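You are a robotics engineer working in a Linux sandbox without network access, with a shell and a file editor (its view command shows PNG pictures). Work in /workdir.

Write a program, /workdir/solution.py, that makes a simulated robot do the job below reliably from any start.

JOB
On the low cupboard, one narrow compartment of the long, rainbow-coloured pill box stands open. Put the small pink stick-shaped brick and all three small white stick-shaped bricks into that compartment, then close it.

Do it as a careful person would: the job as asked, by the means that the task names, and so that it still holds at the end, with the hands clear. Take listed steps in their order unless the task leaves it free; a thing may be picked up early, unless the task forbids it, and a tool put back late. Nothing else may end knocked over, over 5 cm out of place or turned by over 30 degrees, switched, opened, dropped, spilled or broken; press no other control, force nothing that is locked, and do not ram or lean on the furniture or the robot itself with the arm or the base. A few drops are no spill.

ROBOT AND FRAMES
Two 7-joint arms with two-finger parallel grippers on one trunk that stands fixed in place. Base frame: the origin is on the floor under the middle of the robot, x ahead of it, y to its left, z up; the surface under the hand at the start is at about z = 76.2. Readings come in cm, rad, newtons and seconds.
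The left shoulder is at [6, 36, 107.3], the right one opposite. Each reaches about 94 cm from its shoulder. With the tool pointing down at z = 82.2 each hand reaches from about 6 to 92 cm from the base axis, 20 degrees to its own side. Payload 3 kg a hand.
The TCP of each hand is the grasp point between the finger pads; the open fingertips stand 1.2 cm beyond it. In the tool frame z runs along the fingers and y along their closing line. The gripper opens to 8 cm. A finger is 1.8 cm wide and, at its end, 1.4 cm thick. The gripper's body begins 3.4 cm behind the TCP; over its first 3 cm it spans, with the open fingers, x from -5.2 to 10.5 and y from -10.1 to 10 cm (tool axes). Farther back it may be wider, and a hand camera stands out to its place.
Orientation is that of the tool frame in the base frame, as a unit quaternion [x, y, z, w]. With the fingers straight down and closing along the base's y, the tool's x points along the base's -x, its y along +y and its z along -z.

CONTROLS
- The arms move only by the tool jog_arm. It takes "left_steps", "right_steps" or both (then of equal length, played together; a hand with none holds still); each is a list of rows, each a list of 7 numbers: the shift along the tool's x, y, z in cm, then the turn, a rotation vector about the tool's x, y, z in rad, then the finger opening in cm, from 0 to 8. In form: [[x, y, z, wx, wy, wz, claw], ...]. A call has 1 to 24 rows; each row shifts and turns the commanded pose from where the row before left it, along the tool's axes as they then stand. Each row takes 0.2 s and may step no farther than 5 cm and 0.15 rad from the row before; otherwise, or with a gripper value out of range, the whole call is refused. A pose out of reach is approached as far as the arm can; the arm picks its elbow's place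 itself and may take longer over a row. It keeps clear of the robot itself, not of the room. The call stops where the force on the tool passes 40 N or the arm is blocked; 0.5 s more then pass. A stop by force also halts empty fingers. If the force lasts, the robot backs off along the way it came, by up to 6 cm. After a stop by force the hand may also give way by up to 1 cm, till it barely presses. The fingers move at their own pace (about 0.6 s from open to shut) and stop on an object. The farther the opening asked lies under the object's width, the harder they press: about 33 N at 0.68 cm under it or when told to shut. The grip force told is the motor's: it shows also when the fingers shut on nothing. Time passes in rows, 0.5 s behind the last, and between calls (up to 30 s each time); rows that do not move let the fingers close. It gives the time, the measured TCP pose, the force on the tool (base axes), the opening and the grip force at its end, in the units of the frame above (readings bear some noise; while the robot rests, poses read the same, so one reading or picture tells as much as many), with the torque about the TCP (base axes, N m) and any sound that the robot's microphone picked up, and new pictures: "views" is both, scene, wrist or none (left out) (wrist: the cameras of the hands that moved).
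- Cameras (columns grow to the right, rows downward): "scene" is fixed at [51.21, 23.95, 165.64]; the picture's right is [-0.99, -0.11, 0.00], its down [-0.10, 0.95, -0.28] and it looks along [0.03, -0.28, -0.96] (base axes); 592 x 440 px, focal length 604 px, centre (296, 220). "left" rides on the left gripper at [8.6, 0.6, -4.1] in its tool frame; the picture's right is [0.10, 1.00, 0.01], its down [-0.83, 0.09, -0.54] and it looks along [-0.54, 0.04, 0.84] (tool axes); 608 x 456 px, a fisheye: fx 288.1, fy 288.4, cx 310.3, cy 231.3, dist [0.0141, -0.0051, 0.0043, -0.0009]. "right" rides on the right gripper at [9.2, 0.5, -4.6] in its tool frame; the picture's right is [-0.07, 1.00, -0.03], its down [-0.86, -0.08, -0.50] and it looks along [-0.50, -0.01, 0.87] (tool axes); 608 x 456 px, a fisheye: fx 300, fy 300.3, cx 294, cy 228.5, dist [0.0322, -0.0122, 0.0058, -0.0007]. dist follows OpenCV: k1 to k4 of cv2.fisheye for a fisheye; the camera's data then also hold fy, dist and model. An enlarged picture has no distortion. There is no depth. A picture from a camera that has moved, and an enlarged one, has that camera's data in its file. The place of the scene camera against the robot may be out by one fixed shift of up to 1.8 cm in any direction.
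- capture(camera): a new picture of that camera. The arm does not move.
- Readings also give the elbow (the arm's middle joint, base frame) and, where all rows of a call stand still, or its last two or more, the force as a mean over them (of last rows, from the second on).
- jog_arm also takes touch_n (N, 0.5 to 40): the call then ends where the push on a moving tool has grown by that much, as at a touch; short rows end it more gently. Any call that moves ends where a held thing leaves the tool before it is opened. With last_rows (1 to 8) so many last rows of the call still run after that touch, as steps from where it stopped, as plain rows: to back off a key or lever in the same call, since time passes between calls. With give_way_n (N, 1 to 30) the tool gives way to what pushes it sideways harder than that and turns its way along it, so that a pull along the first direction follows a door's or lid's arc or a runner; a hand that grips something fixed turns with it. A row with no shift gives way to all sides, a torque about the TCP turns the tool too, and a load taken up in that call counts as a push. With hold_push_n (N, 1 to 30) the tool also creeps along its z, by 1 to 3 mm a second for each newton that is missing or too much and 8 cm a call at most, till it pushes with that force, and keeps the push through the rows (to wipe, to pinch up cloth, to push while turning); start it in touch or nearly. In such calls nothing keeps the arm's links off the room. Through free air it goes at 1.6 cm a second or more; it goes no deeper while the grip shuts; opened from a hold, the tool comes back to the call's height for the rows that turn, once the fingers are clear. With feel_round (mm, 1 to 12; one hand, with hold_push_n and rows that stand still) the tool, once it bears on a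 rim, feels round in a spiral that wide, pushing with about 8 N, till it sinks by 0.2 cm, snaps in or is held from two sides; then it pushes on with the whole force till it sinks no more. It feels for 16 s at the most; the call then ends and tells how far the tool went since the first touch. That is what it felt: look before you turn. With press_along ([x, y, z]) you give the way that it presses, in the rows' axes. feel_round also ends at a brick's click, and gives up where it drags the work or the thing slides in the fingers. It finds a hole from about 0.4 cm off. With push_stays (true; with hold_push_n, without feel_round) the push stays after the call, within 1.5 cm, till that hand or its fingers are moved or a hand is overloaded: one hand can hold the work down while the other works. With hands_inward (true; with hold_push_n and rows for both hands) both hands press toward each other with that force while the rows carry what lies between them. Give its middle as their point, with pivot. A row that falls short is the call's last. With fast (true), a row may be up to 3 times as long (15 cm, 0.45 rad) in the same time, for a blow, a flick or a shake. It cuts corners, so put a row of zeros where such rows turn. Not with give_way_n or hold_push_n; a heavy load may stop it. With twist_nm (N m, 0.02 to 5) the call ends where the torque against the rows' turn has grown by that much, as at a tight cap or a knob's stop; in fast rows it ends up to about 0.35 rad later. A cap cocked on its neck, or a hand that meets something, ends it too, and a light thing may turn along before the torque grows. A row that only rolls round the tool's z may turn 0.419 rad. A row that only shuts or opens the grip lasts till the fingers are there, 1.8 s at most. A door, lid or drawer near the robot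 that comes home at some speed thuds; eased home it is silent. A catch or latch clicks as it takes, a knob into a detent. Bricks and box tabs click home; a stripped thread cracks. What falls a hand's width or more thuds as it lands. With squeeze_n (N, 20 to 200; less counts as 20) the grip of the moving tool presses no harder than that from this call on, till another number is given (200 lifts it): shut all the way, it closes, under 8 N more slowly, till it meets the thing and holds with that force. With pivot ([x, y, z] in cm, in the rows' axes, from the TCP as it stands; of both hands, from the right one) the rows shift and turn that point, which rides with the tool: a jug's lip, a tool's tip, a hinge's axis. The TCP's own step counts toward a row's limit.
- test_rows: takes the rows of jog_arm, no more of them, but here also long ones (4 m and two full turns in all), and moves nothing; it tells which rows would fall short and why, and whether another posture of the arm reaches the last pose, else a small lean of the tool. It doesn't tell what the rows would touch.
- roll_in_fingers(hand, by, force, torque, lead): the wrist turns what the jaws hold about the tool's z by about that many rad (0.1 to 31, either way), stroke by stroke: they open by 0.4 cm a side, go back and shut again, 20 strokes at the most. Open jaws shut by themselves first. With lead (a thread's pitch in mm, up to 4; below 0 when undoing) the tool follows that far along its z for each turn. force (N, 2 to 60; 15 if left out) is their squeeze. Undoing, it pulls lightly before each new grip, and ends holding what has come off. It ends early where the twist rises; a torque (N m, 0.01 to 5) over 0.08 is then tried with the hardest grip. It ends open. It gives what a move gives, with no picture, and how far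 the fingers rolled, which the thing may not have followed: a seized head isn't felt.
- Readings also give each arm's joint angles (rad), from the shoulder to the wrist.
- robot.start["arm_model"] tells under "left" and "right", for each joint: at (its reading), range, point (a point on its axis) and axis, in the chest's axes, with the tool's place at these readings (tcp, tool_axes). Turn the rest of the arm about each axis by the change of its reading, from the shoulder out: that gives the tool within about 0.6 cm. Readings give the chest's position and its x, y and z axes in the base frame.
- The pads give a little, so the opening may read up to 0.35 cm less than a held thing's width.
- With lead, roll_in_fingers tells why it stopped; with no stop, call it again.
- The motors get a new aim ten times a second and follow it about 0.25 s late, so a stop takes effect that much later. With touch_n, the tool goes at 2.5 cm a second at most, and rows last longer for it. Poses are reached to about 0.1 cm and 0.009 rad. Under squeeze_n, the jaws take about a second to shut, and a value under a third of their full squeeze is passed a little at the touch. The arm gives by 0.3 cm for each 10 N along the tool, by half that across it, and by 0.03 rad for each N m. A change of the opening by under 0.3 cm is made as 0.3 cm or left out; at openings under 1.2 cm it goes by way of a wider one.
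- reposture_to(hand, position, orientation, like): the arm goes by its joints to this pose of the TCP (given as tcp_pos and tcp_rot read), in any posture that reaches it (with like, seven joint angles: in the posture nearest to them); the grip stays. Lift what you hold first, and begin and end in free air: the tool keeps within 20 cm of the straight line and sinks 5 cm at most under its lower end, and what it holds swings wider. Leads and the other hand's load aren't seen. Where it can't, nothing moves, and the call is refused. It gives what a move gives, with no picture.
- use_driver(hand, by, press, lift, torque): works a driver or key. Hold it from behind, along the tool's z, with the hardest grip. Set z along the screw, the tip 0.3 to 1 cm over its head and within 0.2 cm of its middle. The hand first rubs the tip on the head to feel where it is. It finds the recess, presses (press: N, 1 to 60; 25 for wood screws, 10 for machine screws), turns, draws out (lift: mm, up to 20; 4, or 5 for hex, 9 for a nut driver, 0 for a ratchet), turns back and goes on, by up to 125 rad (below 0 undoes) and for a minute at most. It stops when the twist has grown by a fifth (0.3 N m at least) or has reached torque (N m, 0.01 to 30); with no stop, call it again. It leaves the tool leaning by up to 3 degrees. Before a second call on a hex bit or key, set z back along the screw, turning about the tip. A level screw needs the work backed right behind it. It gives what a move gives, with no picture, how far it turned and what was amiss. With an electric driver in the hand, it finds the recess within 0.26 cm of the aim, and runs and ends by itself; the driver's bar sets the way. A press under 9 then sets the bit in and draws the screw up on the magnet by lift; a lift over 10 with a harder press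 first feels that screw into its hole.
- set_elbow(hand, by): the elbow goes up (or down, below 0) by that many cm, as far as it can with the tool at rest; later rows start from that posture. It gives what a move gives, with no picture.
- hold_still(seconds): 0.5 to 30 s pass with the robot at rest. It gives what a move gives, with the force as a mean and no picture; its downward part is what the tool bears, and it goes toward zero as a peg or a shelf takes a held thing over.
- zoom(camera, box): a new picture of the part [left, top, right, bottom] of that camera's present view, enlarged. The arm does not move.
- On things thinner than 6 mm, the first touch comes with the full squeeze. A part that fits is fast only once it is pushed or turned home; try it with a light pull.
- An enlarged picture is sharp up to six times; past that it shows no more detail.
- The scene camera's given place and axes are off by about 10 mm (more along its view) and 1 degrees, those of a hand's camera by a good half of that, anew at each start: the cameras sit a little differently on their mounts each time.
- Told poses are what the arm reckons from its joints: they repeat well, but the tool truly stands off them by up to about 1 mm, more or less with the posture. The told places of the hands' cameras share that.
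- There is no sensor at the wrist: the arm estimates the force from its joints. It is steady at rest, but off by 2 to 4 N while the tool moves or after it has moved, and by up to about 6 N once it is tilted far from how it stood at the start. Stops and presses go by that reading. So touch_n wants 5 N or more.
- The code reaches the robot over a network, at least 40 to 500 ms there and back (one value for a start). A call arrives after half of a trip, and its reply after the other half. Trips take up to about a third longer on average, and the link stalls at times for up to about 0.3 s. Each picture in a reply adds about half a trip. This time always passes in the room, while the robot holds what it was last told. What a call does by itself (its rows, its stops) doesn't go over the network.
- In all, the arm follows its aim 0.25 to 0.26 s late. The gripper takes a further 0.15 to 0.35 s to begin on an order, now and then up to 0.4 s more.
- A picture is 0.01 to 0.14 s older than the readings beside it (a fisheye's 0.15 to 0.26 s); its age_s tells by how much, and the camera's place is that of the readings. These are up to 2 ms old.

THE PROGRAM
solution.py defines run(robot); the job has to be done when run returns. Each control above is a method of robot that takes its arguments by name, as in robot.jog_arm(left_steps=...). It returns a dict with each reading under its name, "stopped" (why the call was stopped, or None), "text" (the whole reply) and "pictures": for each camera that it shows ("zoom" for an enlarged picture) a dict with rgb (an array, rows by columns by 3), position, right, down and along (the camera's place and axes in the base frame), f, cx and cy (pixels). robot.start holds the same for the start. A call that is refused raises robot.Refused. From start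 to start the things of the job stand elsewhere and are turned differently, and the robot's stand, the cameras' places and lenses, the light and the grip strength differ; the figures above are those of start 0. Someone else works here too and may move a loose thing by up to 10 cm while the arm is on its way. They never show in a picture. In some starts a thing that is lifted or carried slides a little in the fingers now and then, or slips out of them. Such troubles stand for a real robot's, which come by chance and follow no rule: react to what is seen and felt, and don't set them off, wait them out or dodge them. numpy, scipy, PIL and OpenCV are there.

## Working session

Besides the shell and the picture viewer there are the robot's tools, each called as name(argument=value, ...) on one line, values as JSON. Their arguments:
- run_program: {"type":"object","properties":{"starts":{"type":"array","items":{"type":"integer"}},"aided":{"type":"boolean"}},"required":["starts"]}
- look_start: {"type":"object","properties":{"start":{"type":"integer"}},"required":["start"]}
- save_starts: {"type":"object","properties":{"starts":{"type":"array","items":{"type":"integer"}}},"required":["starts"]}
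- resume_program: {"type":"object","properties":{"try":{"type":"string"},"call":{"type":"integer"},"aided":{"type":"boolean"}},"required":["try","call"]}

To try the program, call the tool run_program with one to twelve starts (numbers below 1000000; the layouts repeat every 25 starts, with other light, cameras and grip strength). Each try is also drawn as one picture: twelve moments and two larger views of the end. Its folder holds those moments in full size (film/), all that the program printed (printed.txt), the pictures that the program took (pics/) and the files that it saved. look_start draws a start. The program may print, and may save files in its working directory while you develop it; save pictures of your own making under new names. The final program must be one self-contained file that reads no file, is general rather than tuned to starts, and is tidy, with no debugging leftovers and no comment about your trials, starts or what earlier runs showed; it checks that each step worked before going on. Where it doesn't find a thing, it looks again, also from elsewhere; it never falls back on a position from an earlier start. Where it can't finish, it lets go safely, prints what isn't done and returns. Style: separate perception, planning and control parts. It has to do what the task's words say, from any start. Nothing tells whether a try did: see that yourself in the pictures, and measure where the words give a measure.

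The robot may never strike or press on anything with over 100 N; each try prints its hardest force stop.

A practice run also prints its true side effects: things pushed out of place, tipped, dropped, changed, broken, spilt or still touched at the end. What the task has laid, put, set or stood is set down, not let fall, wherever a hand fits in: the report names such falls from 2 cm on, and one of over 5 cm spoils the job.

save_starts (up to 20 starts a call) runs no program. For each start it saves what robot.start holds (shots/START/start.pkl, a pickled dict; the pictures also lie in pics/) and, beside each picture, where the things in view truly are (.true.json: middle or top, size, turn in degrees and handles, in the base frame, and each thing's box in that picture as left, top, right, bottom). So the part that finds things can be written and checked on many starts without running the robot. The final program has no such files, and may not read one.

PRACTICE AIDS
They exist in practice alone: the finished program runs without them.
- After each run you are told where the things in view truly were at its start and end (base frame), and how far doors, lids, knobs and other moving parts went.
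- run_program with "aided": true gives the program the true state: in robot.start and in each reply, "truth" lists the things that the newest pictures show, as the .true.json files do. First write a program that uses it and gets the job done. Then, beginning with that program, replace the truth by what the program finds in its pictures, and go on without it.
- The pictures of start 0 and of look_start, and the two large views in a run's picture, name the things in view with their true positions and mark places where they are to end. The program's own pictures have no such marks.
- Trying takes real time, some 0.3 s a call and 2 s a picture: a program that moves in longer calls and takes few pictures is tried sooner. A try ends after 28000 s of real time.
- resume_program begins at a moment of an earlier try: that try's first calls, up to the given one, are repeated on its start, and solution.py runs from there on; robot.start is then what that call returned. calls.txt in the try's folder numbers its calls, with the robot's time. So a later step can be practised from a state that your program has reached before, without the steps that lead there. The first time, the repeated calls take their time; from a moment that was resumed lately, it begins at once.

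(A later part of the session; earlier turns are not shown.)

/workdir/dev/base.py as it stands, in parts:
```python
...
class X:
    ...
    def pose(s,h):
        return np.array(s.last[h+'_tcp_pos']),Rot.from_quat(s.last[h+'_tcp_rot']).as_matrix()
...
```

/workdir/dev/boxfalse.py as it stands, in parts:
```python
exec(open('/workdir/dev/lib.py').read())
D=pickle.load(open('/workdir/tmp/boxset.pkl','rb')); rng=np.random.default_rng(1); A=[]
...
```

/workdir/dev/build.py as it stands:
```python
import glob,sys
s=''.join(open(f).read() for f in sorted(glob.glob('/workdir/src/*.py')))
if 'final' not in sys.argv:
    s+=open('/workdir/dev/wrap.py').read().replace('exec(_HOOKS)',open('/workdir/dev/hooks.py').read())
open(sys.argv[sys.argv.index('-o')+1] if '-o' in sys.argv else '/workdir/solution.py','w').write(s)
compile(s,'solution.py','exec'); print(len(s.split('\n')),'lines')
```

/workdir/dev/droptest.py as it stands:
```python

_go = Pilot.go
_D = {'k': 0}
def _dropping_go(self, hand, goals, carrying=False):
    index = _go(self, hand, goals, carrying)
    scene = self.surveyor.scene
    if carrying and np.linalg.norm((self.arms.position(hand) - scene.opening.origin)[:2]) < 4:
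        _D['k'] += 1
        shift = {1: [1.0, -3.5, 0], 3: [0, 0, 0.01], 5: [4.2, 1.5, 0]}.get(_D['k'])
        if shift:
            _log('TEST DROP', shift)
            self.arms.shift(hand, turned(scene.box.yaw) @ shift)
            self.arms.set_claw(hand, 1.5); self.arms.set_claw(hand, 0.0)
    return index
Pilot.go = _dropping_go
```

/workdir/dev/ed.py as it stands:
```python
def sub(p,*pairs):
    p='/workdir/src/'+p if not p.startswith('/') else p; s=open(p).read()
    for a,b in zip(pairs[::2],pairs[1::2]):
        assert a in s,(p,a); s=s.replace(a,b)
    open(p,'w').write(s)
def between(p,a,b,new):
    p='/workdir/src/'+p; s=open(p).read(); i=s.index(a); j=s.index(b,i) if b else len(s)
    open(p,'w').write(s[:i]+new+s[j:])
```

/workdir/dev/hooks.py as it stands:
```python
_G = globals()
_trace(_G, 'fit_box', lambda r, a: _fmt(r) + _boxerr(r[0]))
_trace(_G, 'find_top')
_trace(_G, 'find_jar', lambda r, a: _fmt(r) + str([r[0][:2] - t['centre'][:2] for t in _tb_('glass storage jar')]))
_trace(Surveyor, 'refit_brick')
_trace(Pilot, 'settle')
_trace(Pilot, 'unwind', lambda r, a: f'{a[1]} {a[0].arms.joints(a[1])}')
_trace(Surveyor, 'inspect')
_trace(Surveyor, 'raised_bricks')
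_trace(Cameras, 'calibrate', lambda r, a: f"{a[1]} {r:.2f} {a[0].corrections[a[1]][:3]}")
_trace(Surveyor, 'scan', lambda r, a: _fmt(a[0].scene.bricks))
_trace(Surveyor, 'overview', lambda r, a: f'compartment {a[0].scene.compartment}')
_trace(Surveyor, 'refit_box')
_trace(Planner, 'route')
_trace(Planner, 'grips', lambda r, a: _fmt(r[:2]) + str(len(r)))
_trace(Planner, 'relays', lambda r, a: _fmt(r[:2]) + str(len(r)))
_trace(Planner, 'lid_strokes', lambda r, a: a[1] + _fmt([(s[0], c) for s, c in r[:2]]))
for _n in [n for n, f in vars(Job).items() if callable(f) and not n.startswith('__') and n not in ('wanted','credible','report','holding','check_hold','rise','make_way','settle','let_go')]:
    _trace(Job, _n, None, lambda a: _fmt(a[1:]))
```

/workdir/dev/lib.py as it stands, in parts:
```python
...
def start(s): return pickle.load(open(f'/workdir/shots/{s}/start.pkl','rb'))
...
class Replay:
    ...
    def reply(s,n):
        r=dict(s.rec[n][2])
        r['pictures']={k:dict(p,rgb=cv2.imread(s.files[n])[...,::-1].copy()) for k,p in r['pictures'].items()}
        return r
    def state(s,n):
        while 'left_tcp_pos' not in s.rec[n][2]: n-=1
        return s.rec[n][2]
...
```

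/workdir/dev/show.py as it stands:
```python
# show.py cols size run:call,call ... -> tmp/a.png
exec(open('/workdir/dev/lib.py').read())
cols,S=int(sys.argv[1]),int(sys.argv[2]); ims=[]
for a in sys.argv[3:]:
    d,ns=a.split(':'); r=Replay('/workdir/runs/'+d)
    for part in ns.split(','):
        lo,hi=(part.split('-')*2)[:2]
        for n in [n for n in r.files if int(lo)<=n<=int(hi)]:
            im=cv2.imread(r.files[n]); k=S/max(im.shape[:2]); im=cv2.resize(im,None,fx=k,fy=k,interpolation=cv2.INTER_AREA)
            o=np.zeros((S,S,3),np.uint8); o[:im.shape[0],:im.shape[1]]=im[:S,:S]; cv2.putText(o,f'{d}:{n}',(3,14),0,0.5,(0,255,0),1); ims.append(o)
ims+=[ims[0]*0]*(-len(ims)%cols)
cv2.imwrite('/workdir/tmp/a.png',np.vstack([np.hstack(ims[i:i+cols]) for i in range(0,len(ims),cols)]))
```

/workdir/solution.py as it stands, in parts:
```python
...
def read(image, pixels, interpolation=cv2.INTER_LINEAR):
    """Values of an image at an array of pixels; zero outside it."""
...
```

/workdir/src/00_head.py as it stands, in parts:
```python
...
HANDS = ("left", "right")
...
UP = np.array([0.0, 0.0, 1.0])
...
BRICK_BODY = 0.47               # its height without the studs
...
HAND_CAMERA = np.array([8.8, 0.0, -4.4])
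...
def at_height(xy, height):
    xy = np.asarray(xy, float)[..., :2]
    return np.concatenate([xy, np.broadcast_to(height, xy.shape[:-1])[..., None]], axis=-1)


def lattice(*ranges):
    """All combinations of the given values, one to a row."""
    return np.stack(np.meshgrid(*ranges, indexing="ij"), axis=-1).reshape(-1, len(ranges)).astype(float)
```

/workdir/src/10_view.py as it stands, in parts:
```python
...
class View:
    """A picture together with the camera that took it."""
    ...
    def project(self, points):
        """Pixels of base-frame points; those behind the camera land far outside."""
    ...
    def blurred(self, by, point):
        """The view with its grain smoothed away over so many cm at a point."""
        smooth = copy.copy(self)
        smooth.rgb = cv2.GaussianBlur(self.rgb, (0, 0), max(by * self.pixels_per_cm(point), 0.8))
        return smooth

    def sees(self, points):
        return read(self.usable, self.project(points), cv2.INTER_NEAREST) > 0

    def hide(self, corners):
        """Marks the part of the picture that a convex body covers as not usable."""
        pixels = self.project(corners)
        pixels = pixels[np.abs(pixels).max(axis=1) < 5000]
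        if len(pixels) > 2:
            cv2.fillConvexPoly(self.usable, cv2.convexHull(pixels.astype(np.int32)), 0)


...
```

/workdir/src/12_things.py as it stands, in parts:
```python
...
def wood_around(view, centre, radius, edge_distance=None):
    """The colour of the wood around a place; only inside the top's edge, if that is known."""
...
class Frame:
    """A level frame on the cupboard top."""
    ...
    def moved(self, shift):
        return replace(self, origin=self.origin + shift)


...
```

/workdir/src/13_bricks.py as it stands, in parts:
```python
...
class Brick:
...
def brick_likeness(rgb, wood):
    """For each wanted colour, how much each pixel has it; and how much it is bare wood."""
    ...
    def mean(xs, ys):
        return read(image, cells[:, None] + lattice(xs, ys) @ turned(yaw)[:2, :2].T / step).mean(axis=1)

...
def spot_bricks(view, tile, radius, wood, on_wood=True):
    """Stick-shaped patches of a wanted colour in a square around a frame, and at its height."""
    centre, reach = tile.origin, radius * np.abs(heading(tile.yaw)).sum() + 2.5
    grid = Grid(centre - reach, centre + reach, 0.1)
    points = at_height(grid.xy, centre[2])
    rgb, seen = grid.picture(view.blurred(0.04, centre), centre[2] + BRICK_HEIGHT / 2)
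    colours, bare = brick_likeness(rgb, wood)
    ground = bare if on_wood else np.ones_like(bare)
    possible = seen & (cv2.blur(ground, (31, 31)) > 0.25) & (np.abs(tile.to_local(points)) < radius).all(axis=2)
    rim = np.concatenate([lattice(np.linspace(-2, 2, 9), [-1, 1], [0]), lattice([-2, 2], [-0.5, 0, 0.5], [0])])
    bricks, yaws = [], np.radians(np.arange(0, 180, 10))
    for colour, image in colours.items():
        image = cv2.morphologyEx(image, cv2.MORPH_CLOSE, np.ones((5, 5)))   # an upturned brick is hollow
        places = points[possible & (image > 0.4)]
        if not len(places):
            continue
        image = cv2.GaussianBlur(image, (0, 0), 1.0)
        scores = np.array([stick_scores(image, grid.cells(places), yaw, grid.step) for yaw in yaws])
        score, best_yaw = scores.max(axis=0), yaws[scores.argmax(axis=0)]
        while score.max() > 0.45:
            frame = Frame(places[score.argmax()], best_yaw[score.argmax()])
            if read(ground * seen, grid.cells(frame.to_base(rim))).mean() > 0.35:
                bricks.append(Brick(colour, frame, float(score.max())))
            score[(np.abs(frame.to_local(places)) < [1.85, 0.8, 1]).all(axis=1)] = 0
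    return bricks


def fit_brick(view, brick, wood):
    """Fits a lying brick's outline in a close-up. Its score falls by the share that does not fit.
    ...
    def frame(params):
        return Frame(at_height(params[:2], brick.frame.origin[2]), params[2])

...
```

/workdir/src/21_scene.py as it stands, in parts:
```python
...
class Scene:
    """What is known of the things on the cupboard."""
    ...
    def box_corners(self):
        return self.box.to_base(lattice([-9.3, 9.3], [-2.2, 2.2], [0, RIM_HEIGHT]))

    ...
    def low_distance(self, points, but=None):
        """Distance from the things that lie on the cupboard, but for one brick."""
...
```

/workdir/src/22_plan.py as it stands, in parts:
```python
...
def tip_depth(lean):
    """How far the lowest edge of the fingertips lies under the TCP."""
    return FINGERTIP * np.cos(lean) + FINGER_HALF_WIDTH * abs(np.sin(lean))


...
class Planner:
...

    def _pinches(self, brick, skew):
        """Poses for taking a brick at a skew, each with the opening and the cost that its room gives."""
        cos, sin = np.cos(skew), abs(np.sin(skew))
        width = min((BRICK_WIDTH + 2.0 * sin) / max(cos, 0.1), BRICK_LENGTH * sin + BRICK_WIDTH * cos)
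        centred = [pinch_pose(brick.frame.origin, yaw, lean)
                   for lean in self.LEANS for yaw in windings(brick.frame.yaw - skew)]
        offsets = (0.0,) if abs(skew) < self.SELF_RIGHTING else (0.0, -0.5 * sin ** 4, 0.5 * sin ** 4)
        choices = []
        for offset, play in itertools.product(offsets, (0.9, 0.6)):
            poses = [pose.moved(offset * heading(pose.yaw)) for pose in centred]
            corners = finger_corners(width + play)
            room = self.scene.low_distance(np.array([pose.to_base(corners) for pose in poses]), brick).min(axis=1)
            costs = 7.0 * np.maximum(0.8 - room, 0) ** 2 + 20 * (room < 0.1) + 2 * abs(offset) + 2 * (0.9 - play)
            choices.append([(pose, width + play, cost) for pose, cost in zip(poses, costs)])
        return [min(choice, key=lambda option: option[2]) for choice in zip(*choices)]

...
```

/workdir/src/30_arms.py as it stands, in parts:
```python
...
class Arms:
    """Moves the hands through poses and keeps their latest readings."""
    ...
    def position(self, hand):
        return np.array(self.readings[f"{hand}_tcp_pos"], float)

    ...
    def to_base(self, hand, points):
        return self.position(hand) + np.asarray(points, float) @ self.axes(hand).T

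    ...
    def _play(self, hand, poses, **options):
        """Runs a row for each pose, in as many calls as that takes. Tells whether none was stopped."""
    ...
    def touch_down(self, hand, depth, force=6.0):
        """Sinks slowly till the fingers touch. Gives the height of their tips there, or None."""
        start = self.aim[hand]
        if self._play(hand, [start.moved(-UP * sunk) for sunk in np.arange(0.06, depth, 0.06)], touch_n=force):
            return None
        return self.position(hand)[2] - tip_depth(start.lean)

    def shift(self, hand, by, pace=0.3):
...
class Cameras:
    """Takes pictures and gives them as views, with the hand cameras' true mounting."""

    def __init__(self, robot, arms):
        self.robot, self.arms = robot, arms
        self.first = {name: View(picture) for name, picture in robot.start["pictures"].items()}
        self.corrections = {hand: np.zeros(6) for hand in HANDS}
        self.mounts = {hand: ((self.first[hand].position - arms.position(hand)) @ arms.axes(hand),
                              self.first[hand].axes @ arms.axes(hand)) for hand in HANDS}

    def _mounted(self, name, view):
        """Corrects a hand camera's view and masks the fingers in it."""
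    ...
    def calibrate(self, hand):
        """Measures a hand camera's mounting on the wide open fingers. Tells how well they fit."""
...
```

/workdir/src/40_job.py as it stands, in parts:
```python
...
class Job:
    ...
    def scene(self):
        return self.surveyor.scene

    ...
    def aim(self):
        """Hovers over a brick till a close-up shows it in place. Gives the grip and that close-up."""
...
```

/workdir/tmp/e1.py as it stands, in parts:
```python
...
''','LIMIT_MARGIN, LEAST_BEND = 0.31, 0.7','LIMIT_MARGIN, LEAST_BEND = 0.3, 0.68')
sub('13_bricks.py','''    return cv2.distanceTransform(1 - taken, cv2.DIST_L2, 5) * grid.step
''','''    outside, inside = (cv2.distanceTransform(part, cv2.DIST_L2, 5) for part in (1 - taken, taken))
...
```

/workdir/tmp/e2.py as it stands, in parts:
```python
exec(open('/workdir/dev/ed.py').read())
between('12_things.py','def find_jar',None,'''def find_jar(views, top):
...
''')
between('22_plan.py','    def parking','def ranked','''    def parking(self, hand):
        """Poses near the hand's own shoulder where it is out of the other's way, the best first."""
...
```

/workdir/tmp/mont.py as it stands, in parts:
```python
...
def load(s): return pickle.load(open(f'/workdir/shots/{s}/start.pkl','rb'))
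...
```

```bash
cd /workdir && python - <<'E'
exec(open('dev/ed.py').read())
sub('13_bricks.py','''        image = cv2.morphologyEx(image, cv2.MORPH_CLOSE, np.ones((5, 5)))   # an upturned brick is hollow
''','''        if on_wood:     # fills the hollow of an upturned brick; on the lids it would fill the lettering
            image = cv2.morphologyEx(image, cv2.MORPH_CLOSE, np.ones((5, 5), np.uint8))
''')
sub('/workdir/dev/droptest.py',"{1: [1.0, -3.5, 0], 3: [0, 0, 0.01], 5: [4.2, 1.5, 0]}","{1: [0.5, -0.7, 0], 2: [0, 0.2, 0.3], 4: [-3.0, -0.9, 0], 6: [-3.4, 2.5, 0]}")
E
python dev/build.py && cat dev/droptest.py >> solution.py
```

```text
1889 lines
```

run_program(starts=[5,7,14], aided=true)

```text
start 5: the program ran to its end; ended at 441 s after 210 calls; force stops 0; side effects: none; picture: runs/014_start5/film.png
truly, at the start (base frame, cm): four-stud brick middle [61.0, -18.2, 75.3], turned -44.0 degrees; parts box top [58.5, 1.8, 75.2], turned 77.0 degrees; four-stud brick middle [53.1, -9.4, 75.3], turned -156.0 degrees; four-stud brick middle [67.3, -5.2, 75.3], turned -107.0 degrees; four-stud brick middle [62.3, -7.6, 75.3], turned 133.0 degrees; flip middle [55.2, 2.6, 79.1], turned to 125.0 degrees (shut 0.0, open 125.0); wide brick middle [62.6, 21.9, 75.7], turned 147.0 degrees; flip middle [56.8, -5.8, 77.4], turned to -0.0 degrees (shut 0.0, open 125.0); three-stud brick middle [64.5, 23.6, 75.7], turned 119.0 degrees; square brick middle [59.9, 24.6, 75.7], turned 123.0 degrees; square brick middle [61.8, 26.0, 75.7], turned 121.0 degrees; flip middle [60.4, 9.3, 77.4], turned to -0.0 degrees (shut 0.0, open 125.0); wide brick middle [66.1, 25.2, 75.7], turned 140.0 degrees; sorting tray middle [61.8, 26.3, 76.1], turned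 133.0 degrees; square brick middle [63.6, 28.0, 75.7], turned 120.0 degrees; wide brick middle [57.2, 27.3, 75.7], turned 126.0 degrees
truly, at the end (base frame, cm): four-stud brick middle [59.6, 2.0, 76.2], turned 164.0 degrees; parts box top [59.1, 1.6, 75.2], turned 76.0 degrees; four-stud brick middle [59.3, 1.1, 75.7], turned -29.0 degrees; four-stud brick middle [58.9, 2.6, 76.5], turned 165.0 degrees; four-stud brick middle [62.1, -1.6, 75.3], turned -14.0 degrees; flip middle [59.2, 1.6, 77.4], turned to 0.0 degrees (shut 0.0, open 125.0)
truly, parts that move: flip turns from 0 (shut) to 125 (open) degrees: 125 at the start, 125 to 125 on the way, 125 at the end; flip turns from 0 (shut) to 125 (open) degrees: -0 at the start, -0 to -0 on the way, -0 at the end; flip turns from 0 (shut) to 125 (open) degrees: -0 at the start, -0 to -0 on the way, -0 at the end; flip turns from 0 (shut) to 125 (open) degrees: -0 at the start, -0 to -0 on the way, -0 at the end; flip turns from 0 (shut) to 125 (open) degrees: -0 at the start, -0 to -0 on the way, -0 at the end; flip turns from 0 (shut) to 125 (open) degrees: -0 at the start, -0 to -0 on the way, -0 at the end; flip turns from 0 (shut) to 125 (open) degrees: -0 at the start, -0 to -0 on the way, -0 at the end; kitchen scale tare button slides from 0 (shut) to 2 (open) mm: -0 at the start, -0 to -0 on the way, -0 at the end
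Looking again: a brick has slipped out of the fingers
Looking again: a brick has slipped out of the fingers
Looking again: a brick has slipped out of the fingers
Looking again: a white brick is not where it was seen
A white brick that slipped over the compartment is nowhere outside it.
A pink brick that slipped over the compartment is nowhere outside it.
The four bricks are in the compartment and its lid is shut.

start 7: the program ran to its end; ended at 722 s after 350 calls; force stops 0; side effects: none; picture: runs/014_start7/film.png
truly, at the start (base frame, cm): four-stud brick middle [70.2, 8.8, 76.0], turned 162.0 degrees; parts box top [68.7, 1.0, 75.8], turned 124.0 degrees; four-stud brick middle [58.4, 5.7, 76.0], turned 135.0 degrees; four-stud brick middle [71.4, -12.5, 76.0], turned -162.0 degrees; four-stud brick middle [58.0, 1.4, 76.0], turned 135.0 degrees; flip middle [65.9, -0.9, 79.8], turned to 125.0 degrees (shut 0.0, open 125.0); flip middle [73.1, -5.4, 78.1], turned to -0.0 degrees (shut 0.0, open 125.0); flip middle [71.7, -3.2, 78.1], turned to -0.0 degrees (shut 0.0, open 125.0); wide brick middle [57.2, 30.8, 76.4], turned 149.0 degrees; square brick middle [54.4, 33.5, 76.4], turned 125.0 degrees; flip middle [70.2, -1.1, 78.1], turned to -0.0 degrees (shut 0.0, open 125.0); three-stud brick middle [59.0, 32.6, 76.4], turned 121.0 degrees; square brick middle [56.2, 34.9, 76.4], turned 124.0 degrees; sorting tray middle [56.2, 35.2, 76.8], turned 135.0 degrees; wide brick middle [51.6, 36.0, 76.4], turned 128.0 degrees; wide brick middle [60.6, 34.3, 76.4], turned 142.0 degrees
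truly, at the end (base frame, cm): parts box top [69.1, 1.2, 75.8], turned 124.0 degrees; four-stud brick middle [68.9, 2.0, 76.4], turned -145.0 degrees; four-stud brick middle [69.1, 0.6, 77.0], turned -147.0 degrees; flip middle [69.1, 1.3, 78.1], turned to -0.0 degrees (shut 0.0, open 125.0)
truly, parts that move: flip turns from 0 (shut) to 125 (open) degrees: 125 at the start, 125 to 125 on the way, 125 at the end; flip turns from 0 (shut) to 125 (open) degrees: -0 at the start, -0 to -0 on the way, -0 at the end; flip turns from 0 (shut) to 125 (open) degrees: -0 at the start, -0 to -0 on the way, -0 at the end; flip turns from 0 (shut) to 125 (open) degrees: -0 at the start, -0 to -0 on the way, -0 at the end; flip turns from 0 (shut) to 125 (open) degrees: -0 at the start, -0 to -0 on the way, -0 at the end; flip turns from 0 (shut) to 125 (open) degrees: -0 at the start, -0 to -0 on the way, -0 at the end; flip turns from 0 (shut) to 125 (open) degrees: -0 at the start, -0 to -0 on the way, -0 at the end; kitchen scale tare button slides from 0 (shut) to 2 (open) mm: -0 at the start, -0 to -0 on the way, -0 at the end
Looking again: a brick has slipped out of the fingers
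Looking again: a brick has slipped out of the fingers
Looking again: a brick has slipped out of the fingers
Looking again: a pink brick is not where it was seen
Looking again: a brick has slipped out of the fingers
A white brick that slipped over the compartment is nowhere outside it.
Looking again: the left hand stopped short: out of reach
The four bricks are in the compartment and its lid is shut.

start 14: the program ran to its end; ended at 418 s after 218 calls; force stops 0; side effects: none; picture: runs/014_start14/film.png
truly, at the start (base frame, cm): four-stud brick middle [60.6, 11.2, 75.6], turned 169.0 degrees; parts box top [74.9, -5.7, 75.5], turned -70.0 degrees; four-stud brick middle [60.6, -3.2, 75.6], turned -88.0 degrees; four-stud brick middle [54.8, 2.4, 75.6], turned 83.0 degrees; four-stud brick middle [57.2, -1.6, 75.6], turned 135.0 degrees; flip middle [78.1, -4.5, 79.4], turned to 125.0 degrees (shut 0.0, open 125.0); wide brick middle [56.3, 27.8, 76.0], turned 149.0 degrees; closed brick ring middle [64.5, 17.7, 75.6], turned 7.0 degrees; three-stud brick middle [58.1, 29.7, 76.0], turned 121.0 degrees; square brick middle [53.5, 30.5, 76.0], turned 126.0 degrees; wide brick middle [59.7, 31.3, 76.0], turned 142.0 degrees; square brick middle [55.3, 32.0, 76.0], turned 124.0 degrees; sorting tray middle [55.4, 32.2, 76.4], turned 135.0 degrees; square brick middle [57.0, 33.9, 76.0], turned 122.0 degrees; wide brick middle [50.7, 33.1, 76.0], turned 128.0 degrees; wide brick middle [52.7, 34.9, 76.0], turned 139.0 degrees
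truly, at the end (base frame, cm): four-stud brick middle [75.2, -6.1, 76.6], turned 37.0 degrees; parts box top [75.0, -5.6, 75.5], turned -70.0 degrees; four-stud brick middle [74.6, -4.9, 76.1], turned -158.0 degrees; four-stud brick middle [71.6, -6.8, 75.6], turned -160.0 degrees; four-stud brick middle [75.0, -5.8, 76.0], turned 24.0 degrees; flip middle [74.9, -5.7, 77.8], turned to -0.0 degrees (shut 0.0, open 125.0)
truly, parts that move: flip turns from 0 (shut) to 125 (open) degrees: 125 at the start, -0 to 125 on the way, -0 at the end; kitchen scale tare button slides from 0 (shut) to 2 (open) mm: -0 at the start, -0 to -0 on the way, -0 at the end; flip turns from 0 (shut) to 125 (open) degrees: 125 at the start, -0 to 125 on the way, -0 at the end; flip turns from 0 (shut) to 125 (open) degrees: -0 at the start, -0 to -0 on the way, -0 at the end; flip turns from 0 (shut) to 125 (open) degrees: -0 at the start, -0 to -0 on the way, -0 at the end; flip turns from 0 (shut) to 125 (open) degrees: -0 at the start, -0 to -0 on the way, -0 at the end; flip turns from 0 (shut) to 125 (open) degrees: -0 at the start, -0 to -0 on the way, -0 at the end; flip turns from 0 (shut) to 125 (open) degrees: -0 at the start, -0 to -0 on the way, -0 at the end
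Looking again: a white brick is not where it was seen
Looking again: a brick has slipped out of the fingers
Looking again: a brick has slipped out of the fingers
Looking again: a brick has slipped out of the fingers
Looking again: a white brick is not where it was seen
A white brick that slipped over the compartment is nowhere outside it.
A white brick that slipped over the compartment is nowhere outside it.
The four bricks are in the compartment and its lid is shut.
```

```bash
cd /workdir && cat > dev/boxmove.py <<'E'
import pickle,sys,glob,numpy as np
for d in sorted(sum([glob.glob('/workdir/runs/%s*'%k) for k in sys.argv[1:]],[])):
    rec=pickle.load(open(d+'/rec.pkl','rb')); last=None; out=[]
    for n,(name,k,r) in enumerate(rec):
        for t in (r.get('truth') or []) if isinstance(r,dict) else []:
            if t['name']=='parts box':
                p=np.array(t['top'])
                if last is not None and np.linalg.norm(p-last)>0.15: out.append((n,name,k.get('touch_n'),(p-last).round(1).tolist()))
                last=p
    print(d[-12:],len(rec),out)
E
python dev/boxmove.py 012 013 014; for s in 5 14 7; do grep "inspect \[[wp]\|> search\|TEST\|refit_brick None\|scan\|! \(shut\|press\|search\|survey\)" runs/014_start$s/log.txt | cut -c1-260; echo; done
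```

```text
s/012_start0 171 []
/012_start10 139 []
/012_start12 194 []
/012_start15 251 []
/012_start16 158 []
/012_start18 121 []
s/012_start3 121 []
s/012_start4 142 []
s/012_start6 126 []
/013_start11 296 []
/013_start13 249 []
s/013_start2 220 []
/014_start14 219 []
s/014_start5 211 [(95, 'jog_arm', 6.0, [0.3, -0.1, 0.0])]
s/014_start7 351 [(96, 'jog_arm', 6.0, [0.2, 0.1, 0.0]), (257, 'jog_arm', 6.0, [0.3, 0.1, 0.0]), (319, 'jog_arm', None, [-0.3, 0.1, 0.0])]
[20]    scan [white([67.56 -5.21 74.78] 72 q1.00 err[ 0.26 -0.01] -1), pink([ 60.93 -17.95  74.78] 136 q1.00 err[-0.07  0.25] -0), white([53.16 -9.37 74.78] 24 q0.98 err[0.06 0.03] -0), white([62.47 -7.53 74.78] 131 q0.92 err[0.17 0.07] -2)] (3.2s)
[31]     TEST DROP [0.5, -0.7, 0]
[49]    scan [pink([ 60.99 -18.03  75.02] 135 q1.00 err[-0.01  0.17] -1), white([53.12 -9.23 75.02] 24 q0.97 err[0.02 0.17] -0), white([62.36 -7.42 75.02] 131 q0.95 err[0.06 0.18] -2), white([63.53  1.63 75.02] 156 q0.77 err[0.13 0.13] -3)] (3.0s)
[62]     TEST DROP [0, 0.2, 0.3]
[81]    scan [white([53.13 -9.25 75.01] 24 q0.97 err[0.03 0.15] -0), pink([61.16  0.7  75.01] 166 q0.94 err[ 0.76 -0.2 ] -1), white([62.39 -7.43 75.01] 131 q0.92 err[0.09 0.17] -2), white([63.54  1.63 75.01] 157 q0.77 err[0.14 0.13] -2)] (3.1s)
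[108]     TEST DROP [-3.0, -0.9, 0]
[127]    scan [white([63.57  1.62 75.03] 157 q0.78 err[0.17 0.12] -2), white([62.22 -1.42 75.03] 165 q0.56 err[0.12 0.18] -1)] (2.8s)
[148]      refit_brick None (0.1s)
[163]    scan [] (2.7s)
[163]    > search []

[20]    scan [white([54.94  2.23 75.33] 83 q1.00 err[ 0.14 -0.17] -0), white([60.69 -3.12 75.33] 92 q1.00 err[0.09 0.08] -0), pink([60.82 11.1  75.33] 168 q1.00 err[ 0.22 -0.1 ] -1), white([57.35 -1.86 75.33] 136 q0.99 err[ 0.15 -0.26] 1)] (3.8s)
[24]      refit_brick None (0.0s)
[38]    scan [white([60.68 -3.11 75.36] 92 q1.00 err[0.08 0.09] -0), pink([60.8  11.13 75.36] 168 q1.00 err[ 0.2  -0.07] -1), white([57.34 -1.79 75.36] 135 q0.99 err[ 0.14 -0.19] -0), white([54.32 -4.94 75.36] 82 q0.97 err[ 0.12 -0.24] -1)] (3.7s)
[49]     TEST DROP [0.5, -0.7, 0]
[66]    scan [white([60.68 -3.13 75.36] 92 q1.00 err[0.08 0.07] -0), pink([60.82 11.1  75.36] 168 q1.00 err[ 0.22 -0.1 ] -1), white([57.37 -1.83 75.36] 135 q1.00 err[ 0.17 -0.23] -0)] (3.5s)
[78]     TEST DROP [0, 0.2, 0.3]
[96]    scan [white([60.67 -3.13 75.36] 92 q1.00 err[0.07 0.07] -0), pink([60.82 11.12 75.36] 168 q1.00 err[ 0.22 -0.08] -1)] (3.4s)
[122]     TEST DROP [-3.0, -0.9, 0]
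[139]    scan [pink([67.97 -5.44 75.35] -0 q0.97 err[0.17 0.06] -0), white([71.67 -6.73 75.35] 20 q0.61 err[0.07 0.07] -0)] (3.3s)
[159]      refit_brick None (0.1s)
[173]    scan [] (3.1s)
[173]    > search []

[20]    scan [pink([70.16  8.88 75.45] 161 q1.00 err[-0.04  0.08] -1), white([ 71.36 -12.5   75.45] 18 q1.00 err[-0.04 -0.  ] -0), white([58.58  5.72 75.45] 136 q0.95 err[0.18 0.02] 1), white([58.25  1.37 75.45] 136 q0.93 err[ 0.25 -0.03] 1)] (4.1s)
[33]     TEST DROP [0.5, -0.7, 0]
[51]    scan [pink([70.12  8.71 75.65] 160 q1.00 err[-0.08 -0.09] -2), white([58.51  5.73 75.65] 136 q0.94 err[0.11 0.03] 1), white([58.18  1.41 75.65] 136 q0.93 err[0.18 0.01] 1), white([71.71  3.63 75.65] 102 q0.87 err[-0.09 -0.17] -1)] (4.2s)
[63]     TEST DROP [0, 0.2, 0.3]
[81]    scan [pink([70.13  8.77 75.64] 160 q1.00 err[-0.07 -0.03] -2), white([58.18  1.4  75.64] 136 q0.93 err[ 0.18 -0.  ] 1), white([71.72  3.7  75.64] 102 q0.69 err[-0.08 -0.1 ] -1)] (4.0s)
[123]     TEST DROP [-3.0, -0.9, 0]
[142]    scan [white([71.72  3.66 75.64] 102 q0.68 err[-0.08 -0.14] -1), pink([75.41  0.48 75.64] 52 q0.59 err[0.41 0.68] -3)] (4.0s)
[147]      refit_brick None (0.2s)
[161]    scan [white([71.73  3.64 75.64] 102 q0.67 err[-0.07 -0.16] -1)] (4.1s)
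[209]    scan [] (3.8s)
[209]    > search []
[213]     inspect [pink([74.99 -0.16 75.65] 54 q0.77 err[-0.01  0.04] -1)] (1.7s)
[222]     TEST DROP [-3.4, 2.5, 0]
[240]    scan [] (3.9s)
[240]    > search []
[243]     inspect [pink([70.76 -2.45 78.2 ] 34 q0.93 err[-0.04 -0.05] 0), pink([72.06 -6.38 78.2 ] 125 q0.57 err[ 1.26 -3.98] -89)] (1.8s)
[276]    scan [] (3.7s)
[276]    > search []
[279]     inspect [pink([72.29 -6.28 78.2 ] 125 q0.56 err[ 3.19 -6.78] -89)] (1.9s)
[319]     ! press_lid the left hand stopped short: out of reach
[319]    ! shut_lid the left hand stopped short: out of reach
[335]    scan [] (3.3s)
```

```bash
cd /workdir && awk -F'[][]' '$2>=279 && $2<=320' runs/014_start7/log.txt | grep -v "route\|> \(aim\|take\|stow\|hover\|work\|back_off\|survey\)\|unwind\|! \(take\|stow\|work\)\|find_top\|find_jar" | cut -c1-150 | grep -v "^.\(29[3-9]\|30.\)"; python dev/show.py 4 380 014_start5:148,166,168 014_start14:159,176,177,178 014_start7:147,279-283
```

```text
[279]      raised_bricks [pink([72.29 -6.28 78.2 ] 125 q0.56 err[ 3.19 -6.78] -89)] (1.4s)
[279]     inspect [pink([72.29 -6.28 78.2 ] 125 q0.56 err[ 3.19 -6.78] -89)] (1.9s)
[280]       jog r 1 [67.97, 6.04, 94.94] F [0.4, 0.0, 0.9] gap 8.02 t 555.7  
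[281]      raised_bricks [] (1.7s)
[281]     inspect [] (2.1s)
[282]       jog r 1 [70.04, 5.03, 94.9] F [0.8, 1.3, -0.7] gap 8.02 t 559.0  
[283]      raised_bricks [] (1.7s)
[283]     inspect [] (2.1s)
[284]       jog r 2 [68.23, 1.9, 94.84] F [1.2, 0.7, -0.7] gap 8.02 t 562.4  
[285]      raised_bricks [] (1.5s)
[285]     inspect [] (1.7s)
[286]       jog r 2 [66.65, 5.62, 94.89] F [0.7, -0.6, -1.6] gap 8.02 t 565.5  
[287]      raised_bricks [] (1.5s)
[287]     inspect [] (1.7s)
[288]       jog r 12 [79.06, -20.9, 94.91] F [0.1, 0.1, -2.0] gap 8.02 t 570.6  
[289]      raised_bricks [] (0.3s)
[289]     inspect [] (0.7s)
[290]       jog r 8 [62.21, -7.89, 94.92] F [-0.3, 0.1, -1.4] gap 8.02 t 573.8  
[291]      raised_bricks [] (1.1s)
[291]     inspect [] (1.3s)
[292]       jog r 8 [46.78, 5.13, 95.02] F [1.3, 0.5, -1.2] gap 8.02 t 577.7  
[310]     fit_box [F([69.11  1.3  75.63] 124.6 s0.996), 0.98]err[-0.09  0.1  -0.01] 0.6 (0.1s)
[310]    refit_box . (0.1s)
[310]    raised_bricks [] (2.0s)
[311]      jog l 3 [63.58, -2.44, 85.14] F [1.6, -2.0, -0.5] gap 0.0 t 633.1  
[312]      jog l 5 [63.56, -2.47, 81.74] F [1.0, -0.3, 1.4] gap 0.0 t 635.1  
[313]      jog l 15 [69.28, 1.51, 80.16] F [0.1, -1.7, 3.3] gap 0.0 t 639.1  
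[313]    > press_lid [left]
[314]       jog l 2 [69.31, 1.47, 81.65] F [1.3, -2.3, -0.9] gap 0.0 t 640.4  
[315]        jog l 4 [70.08, 2.01, 80.35] F [0.5, -0.6, 3.2] gap 0.0 t 642.0  
[316]        jog l 24 [70.1, 1.98, 80.23] F [1.0, -1.0, 2.3] gap 0.0 t 644.7 stopped in row 10 (left hand): the force on the tool changed by as much a
[316]     settle 0.83 (0.0s)
[317]       jog l 19 [70.18, 1.99, 79.66] F [0.4, 0.8, 11.7] gap 0.0 t 649.1  
[318]       jog l 19 [70.25, 1.94, 79.4] F [-2.6, 4.0, 26.2] gap 0.0 t 653.6  
[319]       jog l 4 [69.99, 1.97, 81.79] F [1.6, -1.2, -0.6] gap 0.0 t 655.1  
[319]     ! press_lid the left hand stopped short: out of reach
[319]    ! shut_lid the left hand stopped short: out of reach
[320]      jog l 24 [62.47, 9.22, 111.77] F [1.6, -1.8, -0.5] gap 0.0 t 660.6  
```

View /workdir/tmp/a.png

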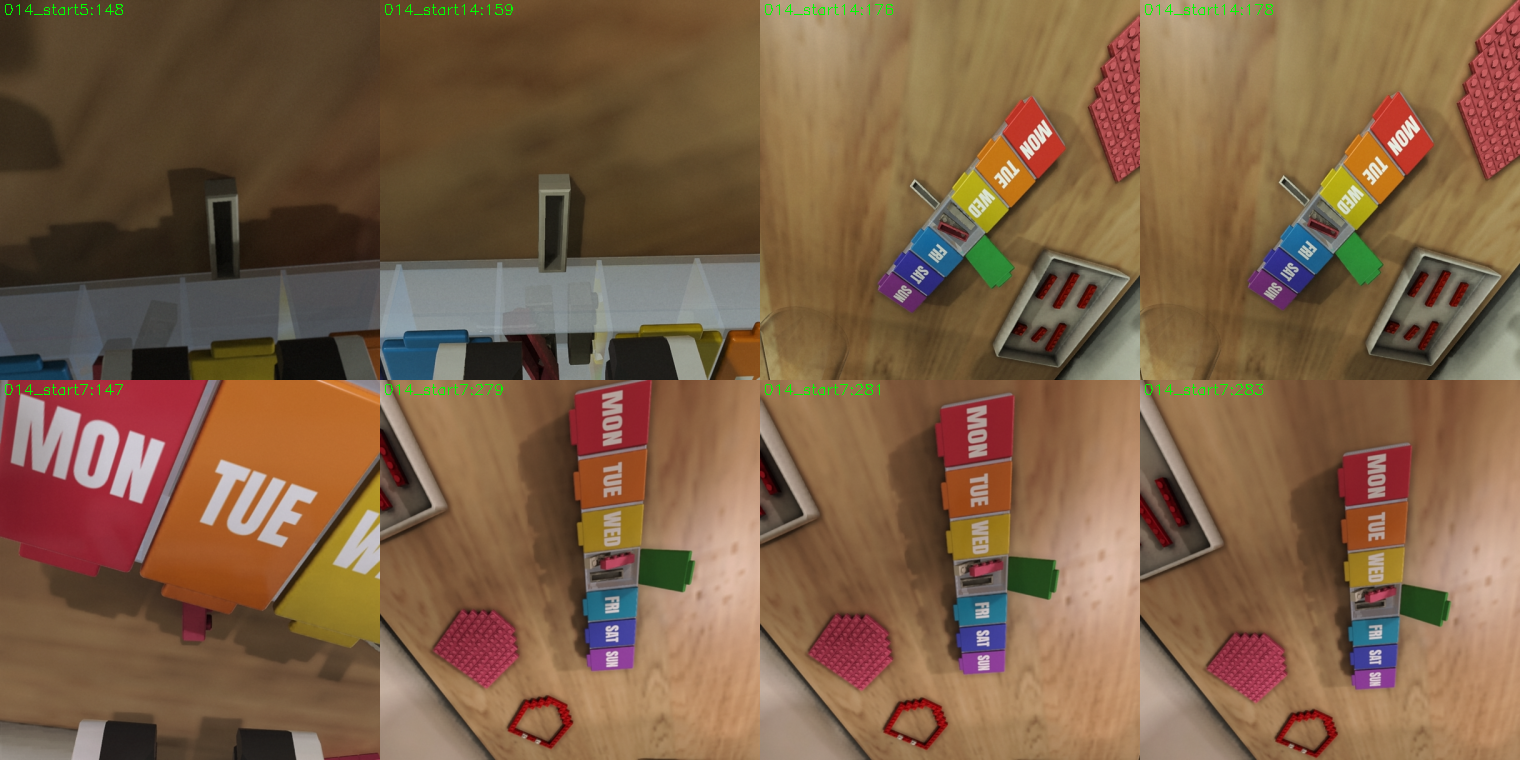

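```bash
cd /workdir && python - <<'E'
exec(open('dev/ed.py').read())
sub('30_arms.py','''        start = self.aim[hand]
        if self._play(hand, [start.moved(-UP * sunk) for sunk in np.arange(0.06, depth, 0.06)], touch_n=force):
            return None
        return self.position(hand)[2] - tip_depth(start.lean)
''','''        poses = [self.aim[hand].moved(-UP * sunk) for sunk in np.arange(0.06, depth, 0.06)]
        if self._play(hand, poses, touch_n=force):
            self.aim[hand], self.aim_axes[hand] = poses[-1], poses[-1].axes
            return None
        return self.position(hand)[2] - tip_depth(poses[0].lean)
''')
sub('22_plan.py','''        choices = []
        for offset, play''','''        choices, hidden = [], self._hidden(brick, centred)
        for offset, play''','''            costs = 7.0 * np.maximum(0.8 - room, 0) ** 2 + 20 * (room < 0.1) + 2 * abs(offset) + 2 * (0.9 - play)
''','''            costs = (7.0 * np.maximum(0.8 - room, 0) ** 2 + 20 * (room < 0.1)
                     + 2 * abs(offset) + 2 * (0.9 - play) + 6 * hidden)
''','''    def _pinches(self, brick, skew):''','''    def _hidden(self, brick, poses):
        """The share of a brick that other things hide from the camera of a hand hovering over each pose."""
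        eyes = np.array([pose.to_base(HAND_CAMERA) for pose in poses]) + UP * self.HOVER
        spots = brick.frame.to_base(lattice([-1.2, -0.4, 0.4, 1.2], [0], [BRICK_BODY]))
        rays = spots + (eyes[:, None] - spots) * np.linspace(0.05, 0.3, 6)[:, None, None, None]
        return (self.scene.low_distance(rays, brick) < 0).any(axis=0).mean(axis=1)

    def _pinches(self, brick, skew):''')
E
cat > dev/hardset.py <<'E'
exec(open('/workdir/dev/lib.py').read())
out=[]
for d,lo,hi,xy,col in (('014_start5',42,49,(63.4,1.5),'white'),('014_start5',120,175,(62.1,-1.6),'white'),('014_start5',128,135,(63.4,1.5),'white'),('014_start14',132,182,(71.6,-6.8),'white'),('014_start7',135,170,(71.8,3.8),'white'),('014_start7',135,217,(75,-0.2),'pink')):
    r=Replay('/workdir/runs/'+d); arms=Arms(r); cams=Cameras(r,arms)
    for h in HANDS: cams.calibrate(h)
    B=[t for t in r.start['truth'] if t['name']=='parts box'][0]
    for n in range(1,hi+1):
        tr=r.rec[n][2].get('truth') or []; B=([t for t in tr if t['name']=='parts box']+[B])[0]
        if n<lo or r.rec[n][0]!='zoom': continue
        T=[t for t in tr if t['name']=='four-stud brick' and np.linalg.norm(np.subtract(t['centre'][:2],xy))<0.6]
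        if not T: continue
        arms.readings=r.state(n); v=cams._mounted(r.rec[n][1]['camera'],View(r.reply(n)['pictures']['zoom'])); o=at_height(T[0]['centre'],B['top'][2]-.16)
        if not v.sees(o+lattice([-2,2],[-2,2],[0])).all() and np.linalg.norm(v.position-o)>16: continue
        out.append(dict(d=d,n=n,colour=col,view=dict(vars(v),rgb=v.rgb.astype(np.uint8)),origin=o,yaw=np.radians(T[0]['yaw']),box=(np.array(B['top'])-[0,0,.16],np.radians(B['yaw']))))
pickle.dump(out,open('/workdir/tmp/hardset.pkl','wb')); print(len(out))
E
python dev/hardset.py
cat > dev/hardtest.py <<'E'
exec(open('/workdir/dev/lib.py').read())
ims=[]; res=[]
for x in pickle.load(open('/workdir/tmp/hardset.pkl','rb')):
    v=View.__new__(View); vars(v).update(x['view']); v.rgb=v.rgb.astype(np.float32)
    T=Frame(x['origin'],x['yaw']); B=Frame(*x['box']); sc=Scene(B,B,3); wood=wood_around(v,T.origin,5); v.hide(sc.box_corners())
    F=[(round(b.score,2),round(float(fit_brick(v,b,wood).score),2),round(float(np.linalg.norm(fit_brick(v,b,wood).frame.origin-T.origin)),1)) for b in spot_bricks(v,T,2.5,wood) if b.colour==x['colour'] and np.linalg.norm(b.frame.origin-T.origin)<1.1]
    res.append(f"{x['d'][9:]}:{x['n']} {F[:1]}")
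    xs,ys=np.arange(-2.5,2.5,.025),np.arange(-1.2,1.2,.025); P=v.project(T.to_base(lattice(xs,ys,[.3]))).reshape(len(xs),len(ys),2)
    a=read(v.blurred(.04,T.origin).rgb,P); L=brick_likeness(a,wood)[0][x['colour']]; u=read(v.usable,P)
    o=np.hstack([np.clip(a*110/np.median(a),0,255),np.dstack([L,L,np.maximum(L,1-u)])*255]).astype(np.uint8)[...,::-1].copy(); cv2.putText(o,res[-1].split()[0],(2,12),0,.45,(0,255,0)); ims.append(o)
print('; '.join(res))
ims+=[ims[0]*0]*(-len(ims)%8); cv2.imwrite('/workdir/tmp/a.png',np.vstack([np.hstack(ims[i:i+8]) for i in range(0,len(ims),8)]))
E
python dev/hardtest.py
```

```text
50
5:43 [(0.99, 0.99, 0.2)]; 5:44 [(0.94, 0.7, 0.1)]; 5:48 [(0.92, 0.92, 0.2)]; 5:121 [(0.74, 0.73, 0.3)]; 5:122 [(0.87, 0.56, 0.2)]; 5:132 []; 5:139 [(0.69, 0.51, 0.2)]; 5:148 [(0.69, 0.49, 0.3)]; 5:155 [(0.77, 0.46, 0.2)]; 5:157 [(0.74, 0.53, 0.2)]; 5:158 [(0.78, 0.47, 0.2)]; 5:167 [(0.93, 0.54, 0.6)]; 5:169 [(0.87, 0.55, 0.7)]; 5:171 [(0.92, 0.61, 0.3)]; 5:173 [(0.84, 0.53, 0.8)]; 5:132 [(0.75, 0.75, 0.1)]; 14:133 [(0.83, 0.33, 0.6)]; 14:137 [(0.82, 0.33, 0.6)]; 14:143 [(0.7, 0.49, 0.1)]; 14:150 [(0.7, 0.51, 0.0)]; 14:159 [(0.7, 0.49, 0.1)]; 14:165 [(0.81, 0.29, 1.1)]; 14:167 [(0.79, 0.3, 1.3)]; 14:171 [(0.8, 0.33, 1.1)]; 14:176 [(0.76, 0.19, 0.7)]; 14:178 [(0.79, 0.22, 0.7)]; 14:180 [(0.74, 0.18, 0.8)]; 14:182 [(0.76, 0.23, 0.5)]; 7:136 [(0.82, 0.66, 0.1)]; 7:137 [(0.94, 0.83, 0.2)]; 7:140 [(0.83, 0.68, 0.2)]; 7:147 []; 7:153 [(0.93, 0.81, 0.2)]; 7:155 [(0.81, 0.64, 0.1)]; 7:156 [(0.93, 0.83, 0.2)]; 7:159 [(0.83, 0.67, 0.2)]; 7:167 [(0.85, 0.85, 0.1)]; 7:136 [(0.95, 0.61, 0.8)]; 7:140 [(0.95, 0.59, 0.1)]; 7:147 []; 7:153 [(0.99, 0.8, 0.4)]; 7:155 [(0.95, 0.59, 0.8)]; 7:159 [(0.94, 0.59, 0.8)]; 7:167 [(0.91, 0.87, 0.3)]; 7:188 [(0.99, 0.99, 0.1)]; 7:201 [(0.93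, 0.58, 0.8)]; 7:203 [(0.95, 0.6, 0.1)]; 7:207 [(0.94, 0.59, 0.1)]; 7:213 [(1.0, 0.87, 0.0)]; 7:216 [(1.0, 1.0, 0.1)]/workdir/dev/hardtest.py:10: RuntimeWarning: divide by zero encountered in divide
  o=np.hstack([np.clip(a*110/np.median(a),0,255),np.dstack([L,L,np.maximum(L,1-u)])*255]).astype(np.uint8)[...,::-1].copy(); cv2.putText(o,res[-1].split()[0],(2,12),0,.45,(0,255,0)); ims.append(o)
/workdir/dev/hardtest.py:10: RuntimeWarning: invalid value encountered in divide
  o=np.hstack([np.clip(a*110/np.median(a),0,255),np.dstack([L,L,np.maximum(L,1-u)])*255]).astype(np.uint8)[...,::-1].copy(); cv2.putText(o,res[-1].split()[0],(2,12),0,.45,(0,255,0)); ims.append(o)
/workdir/dev/hardtest.py:10: RuntimeWarning: invalid value encountered in cast
  o=np.hstack([np.clip(a*110/np.median(a),0,255),np.dstack([L,L,np.maximum(L,1-u)])*255]).astype(np.uint8)[...,::-1].copy(); cv2.putText(o,res[-1].split()[0],(2,12),0,.45,(0,255,0)); ims.append(o)
```

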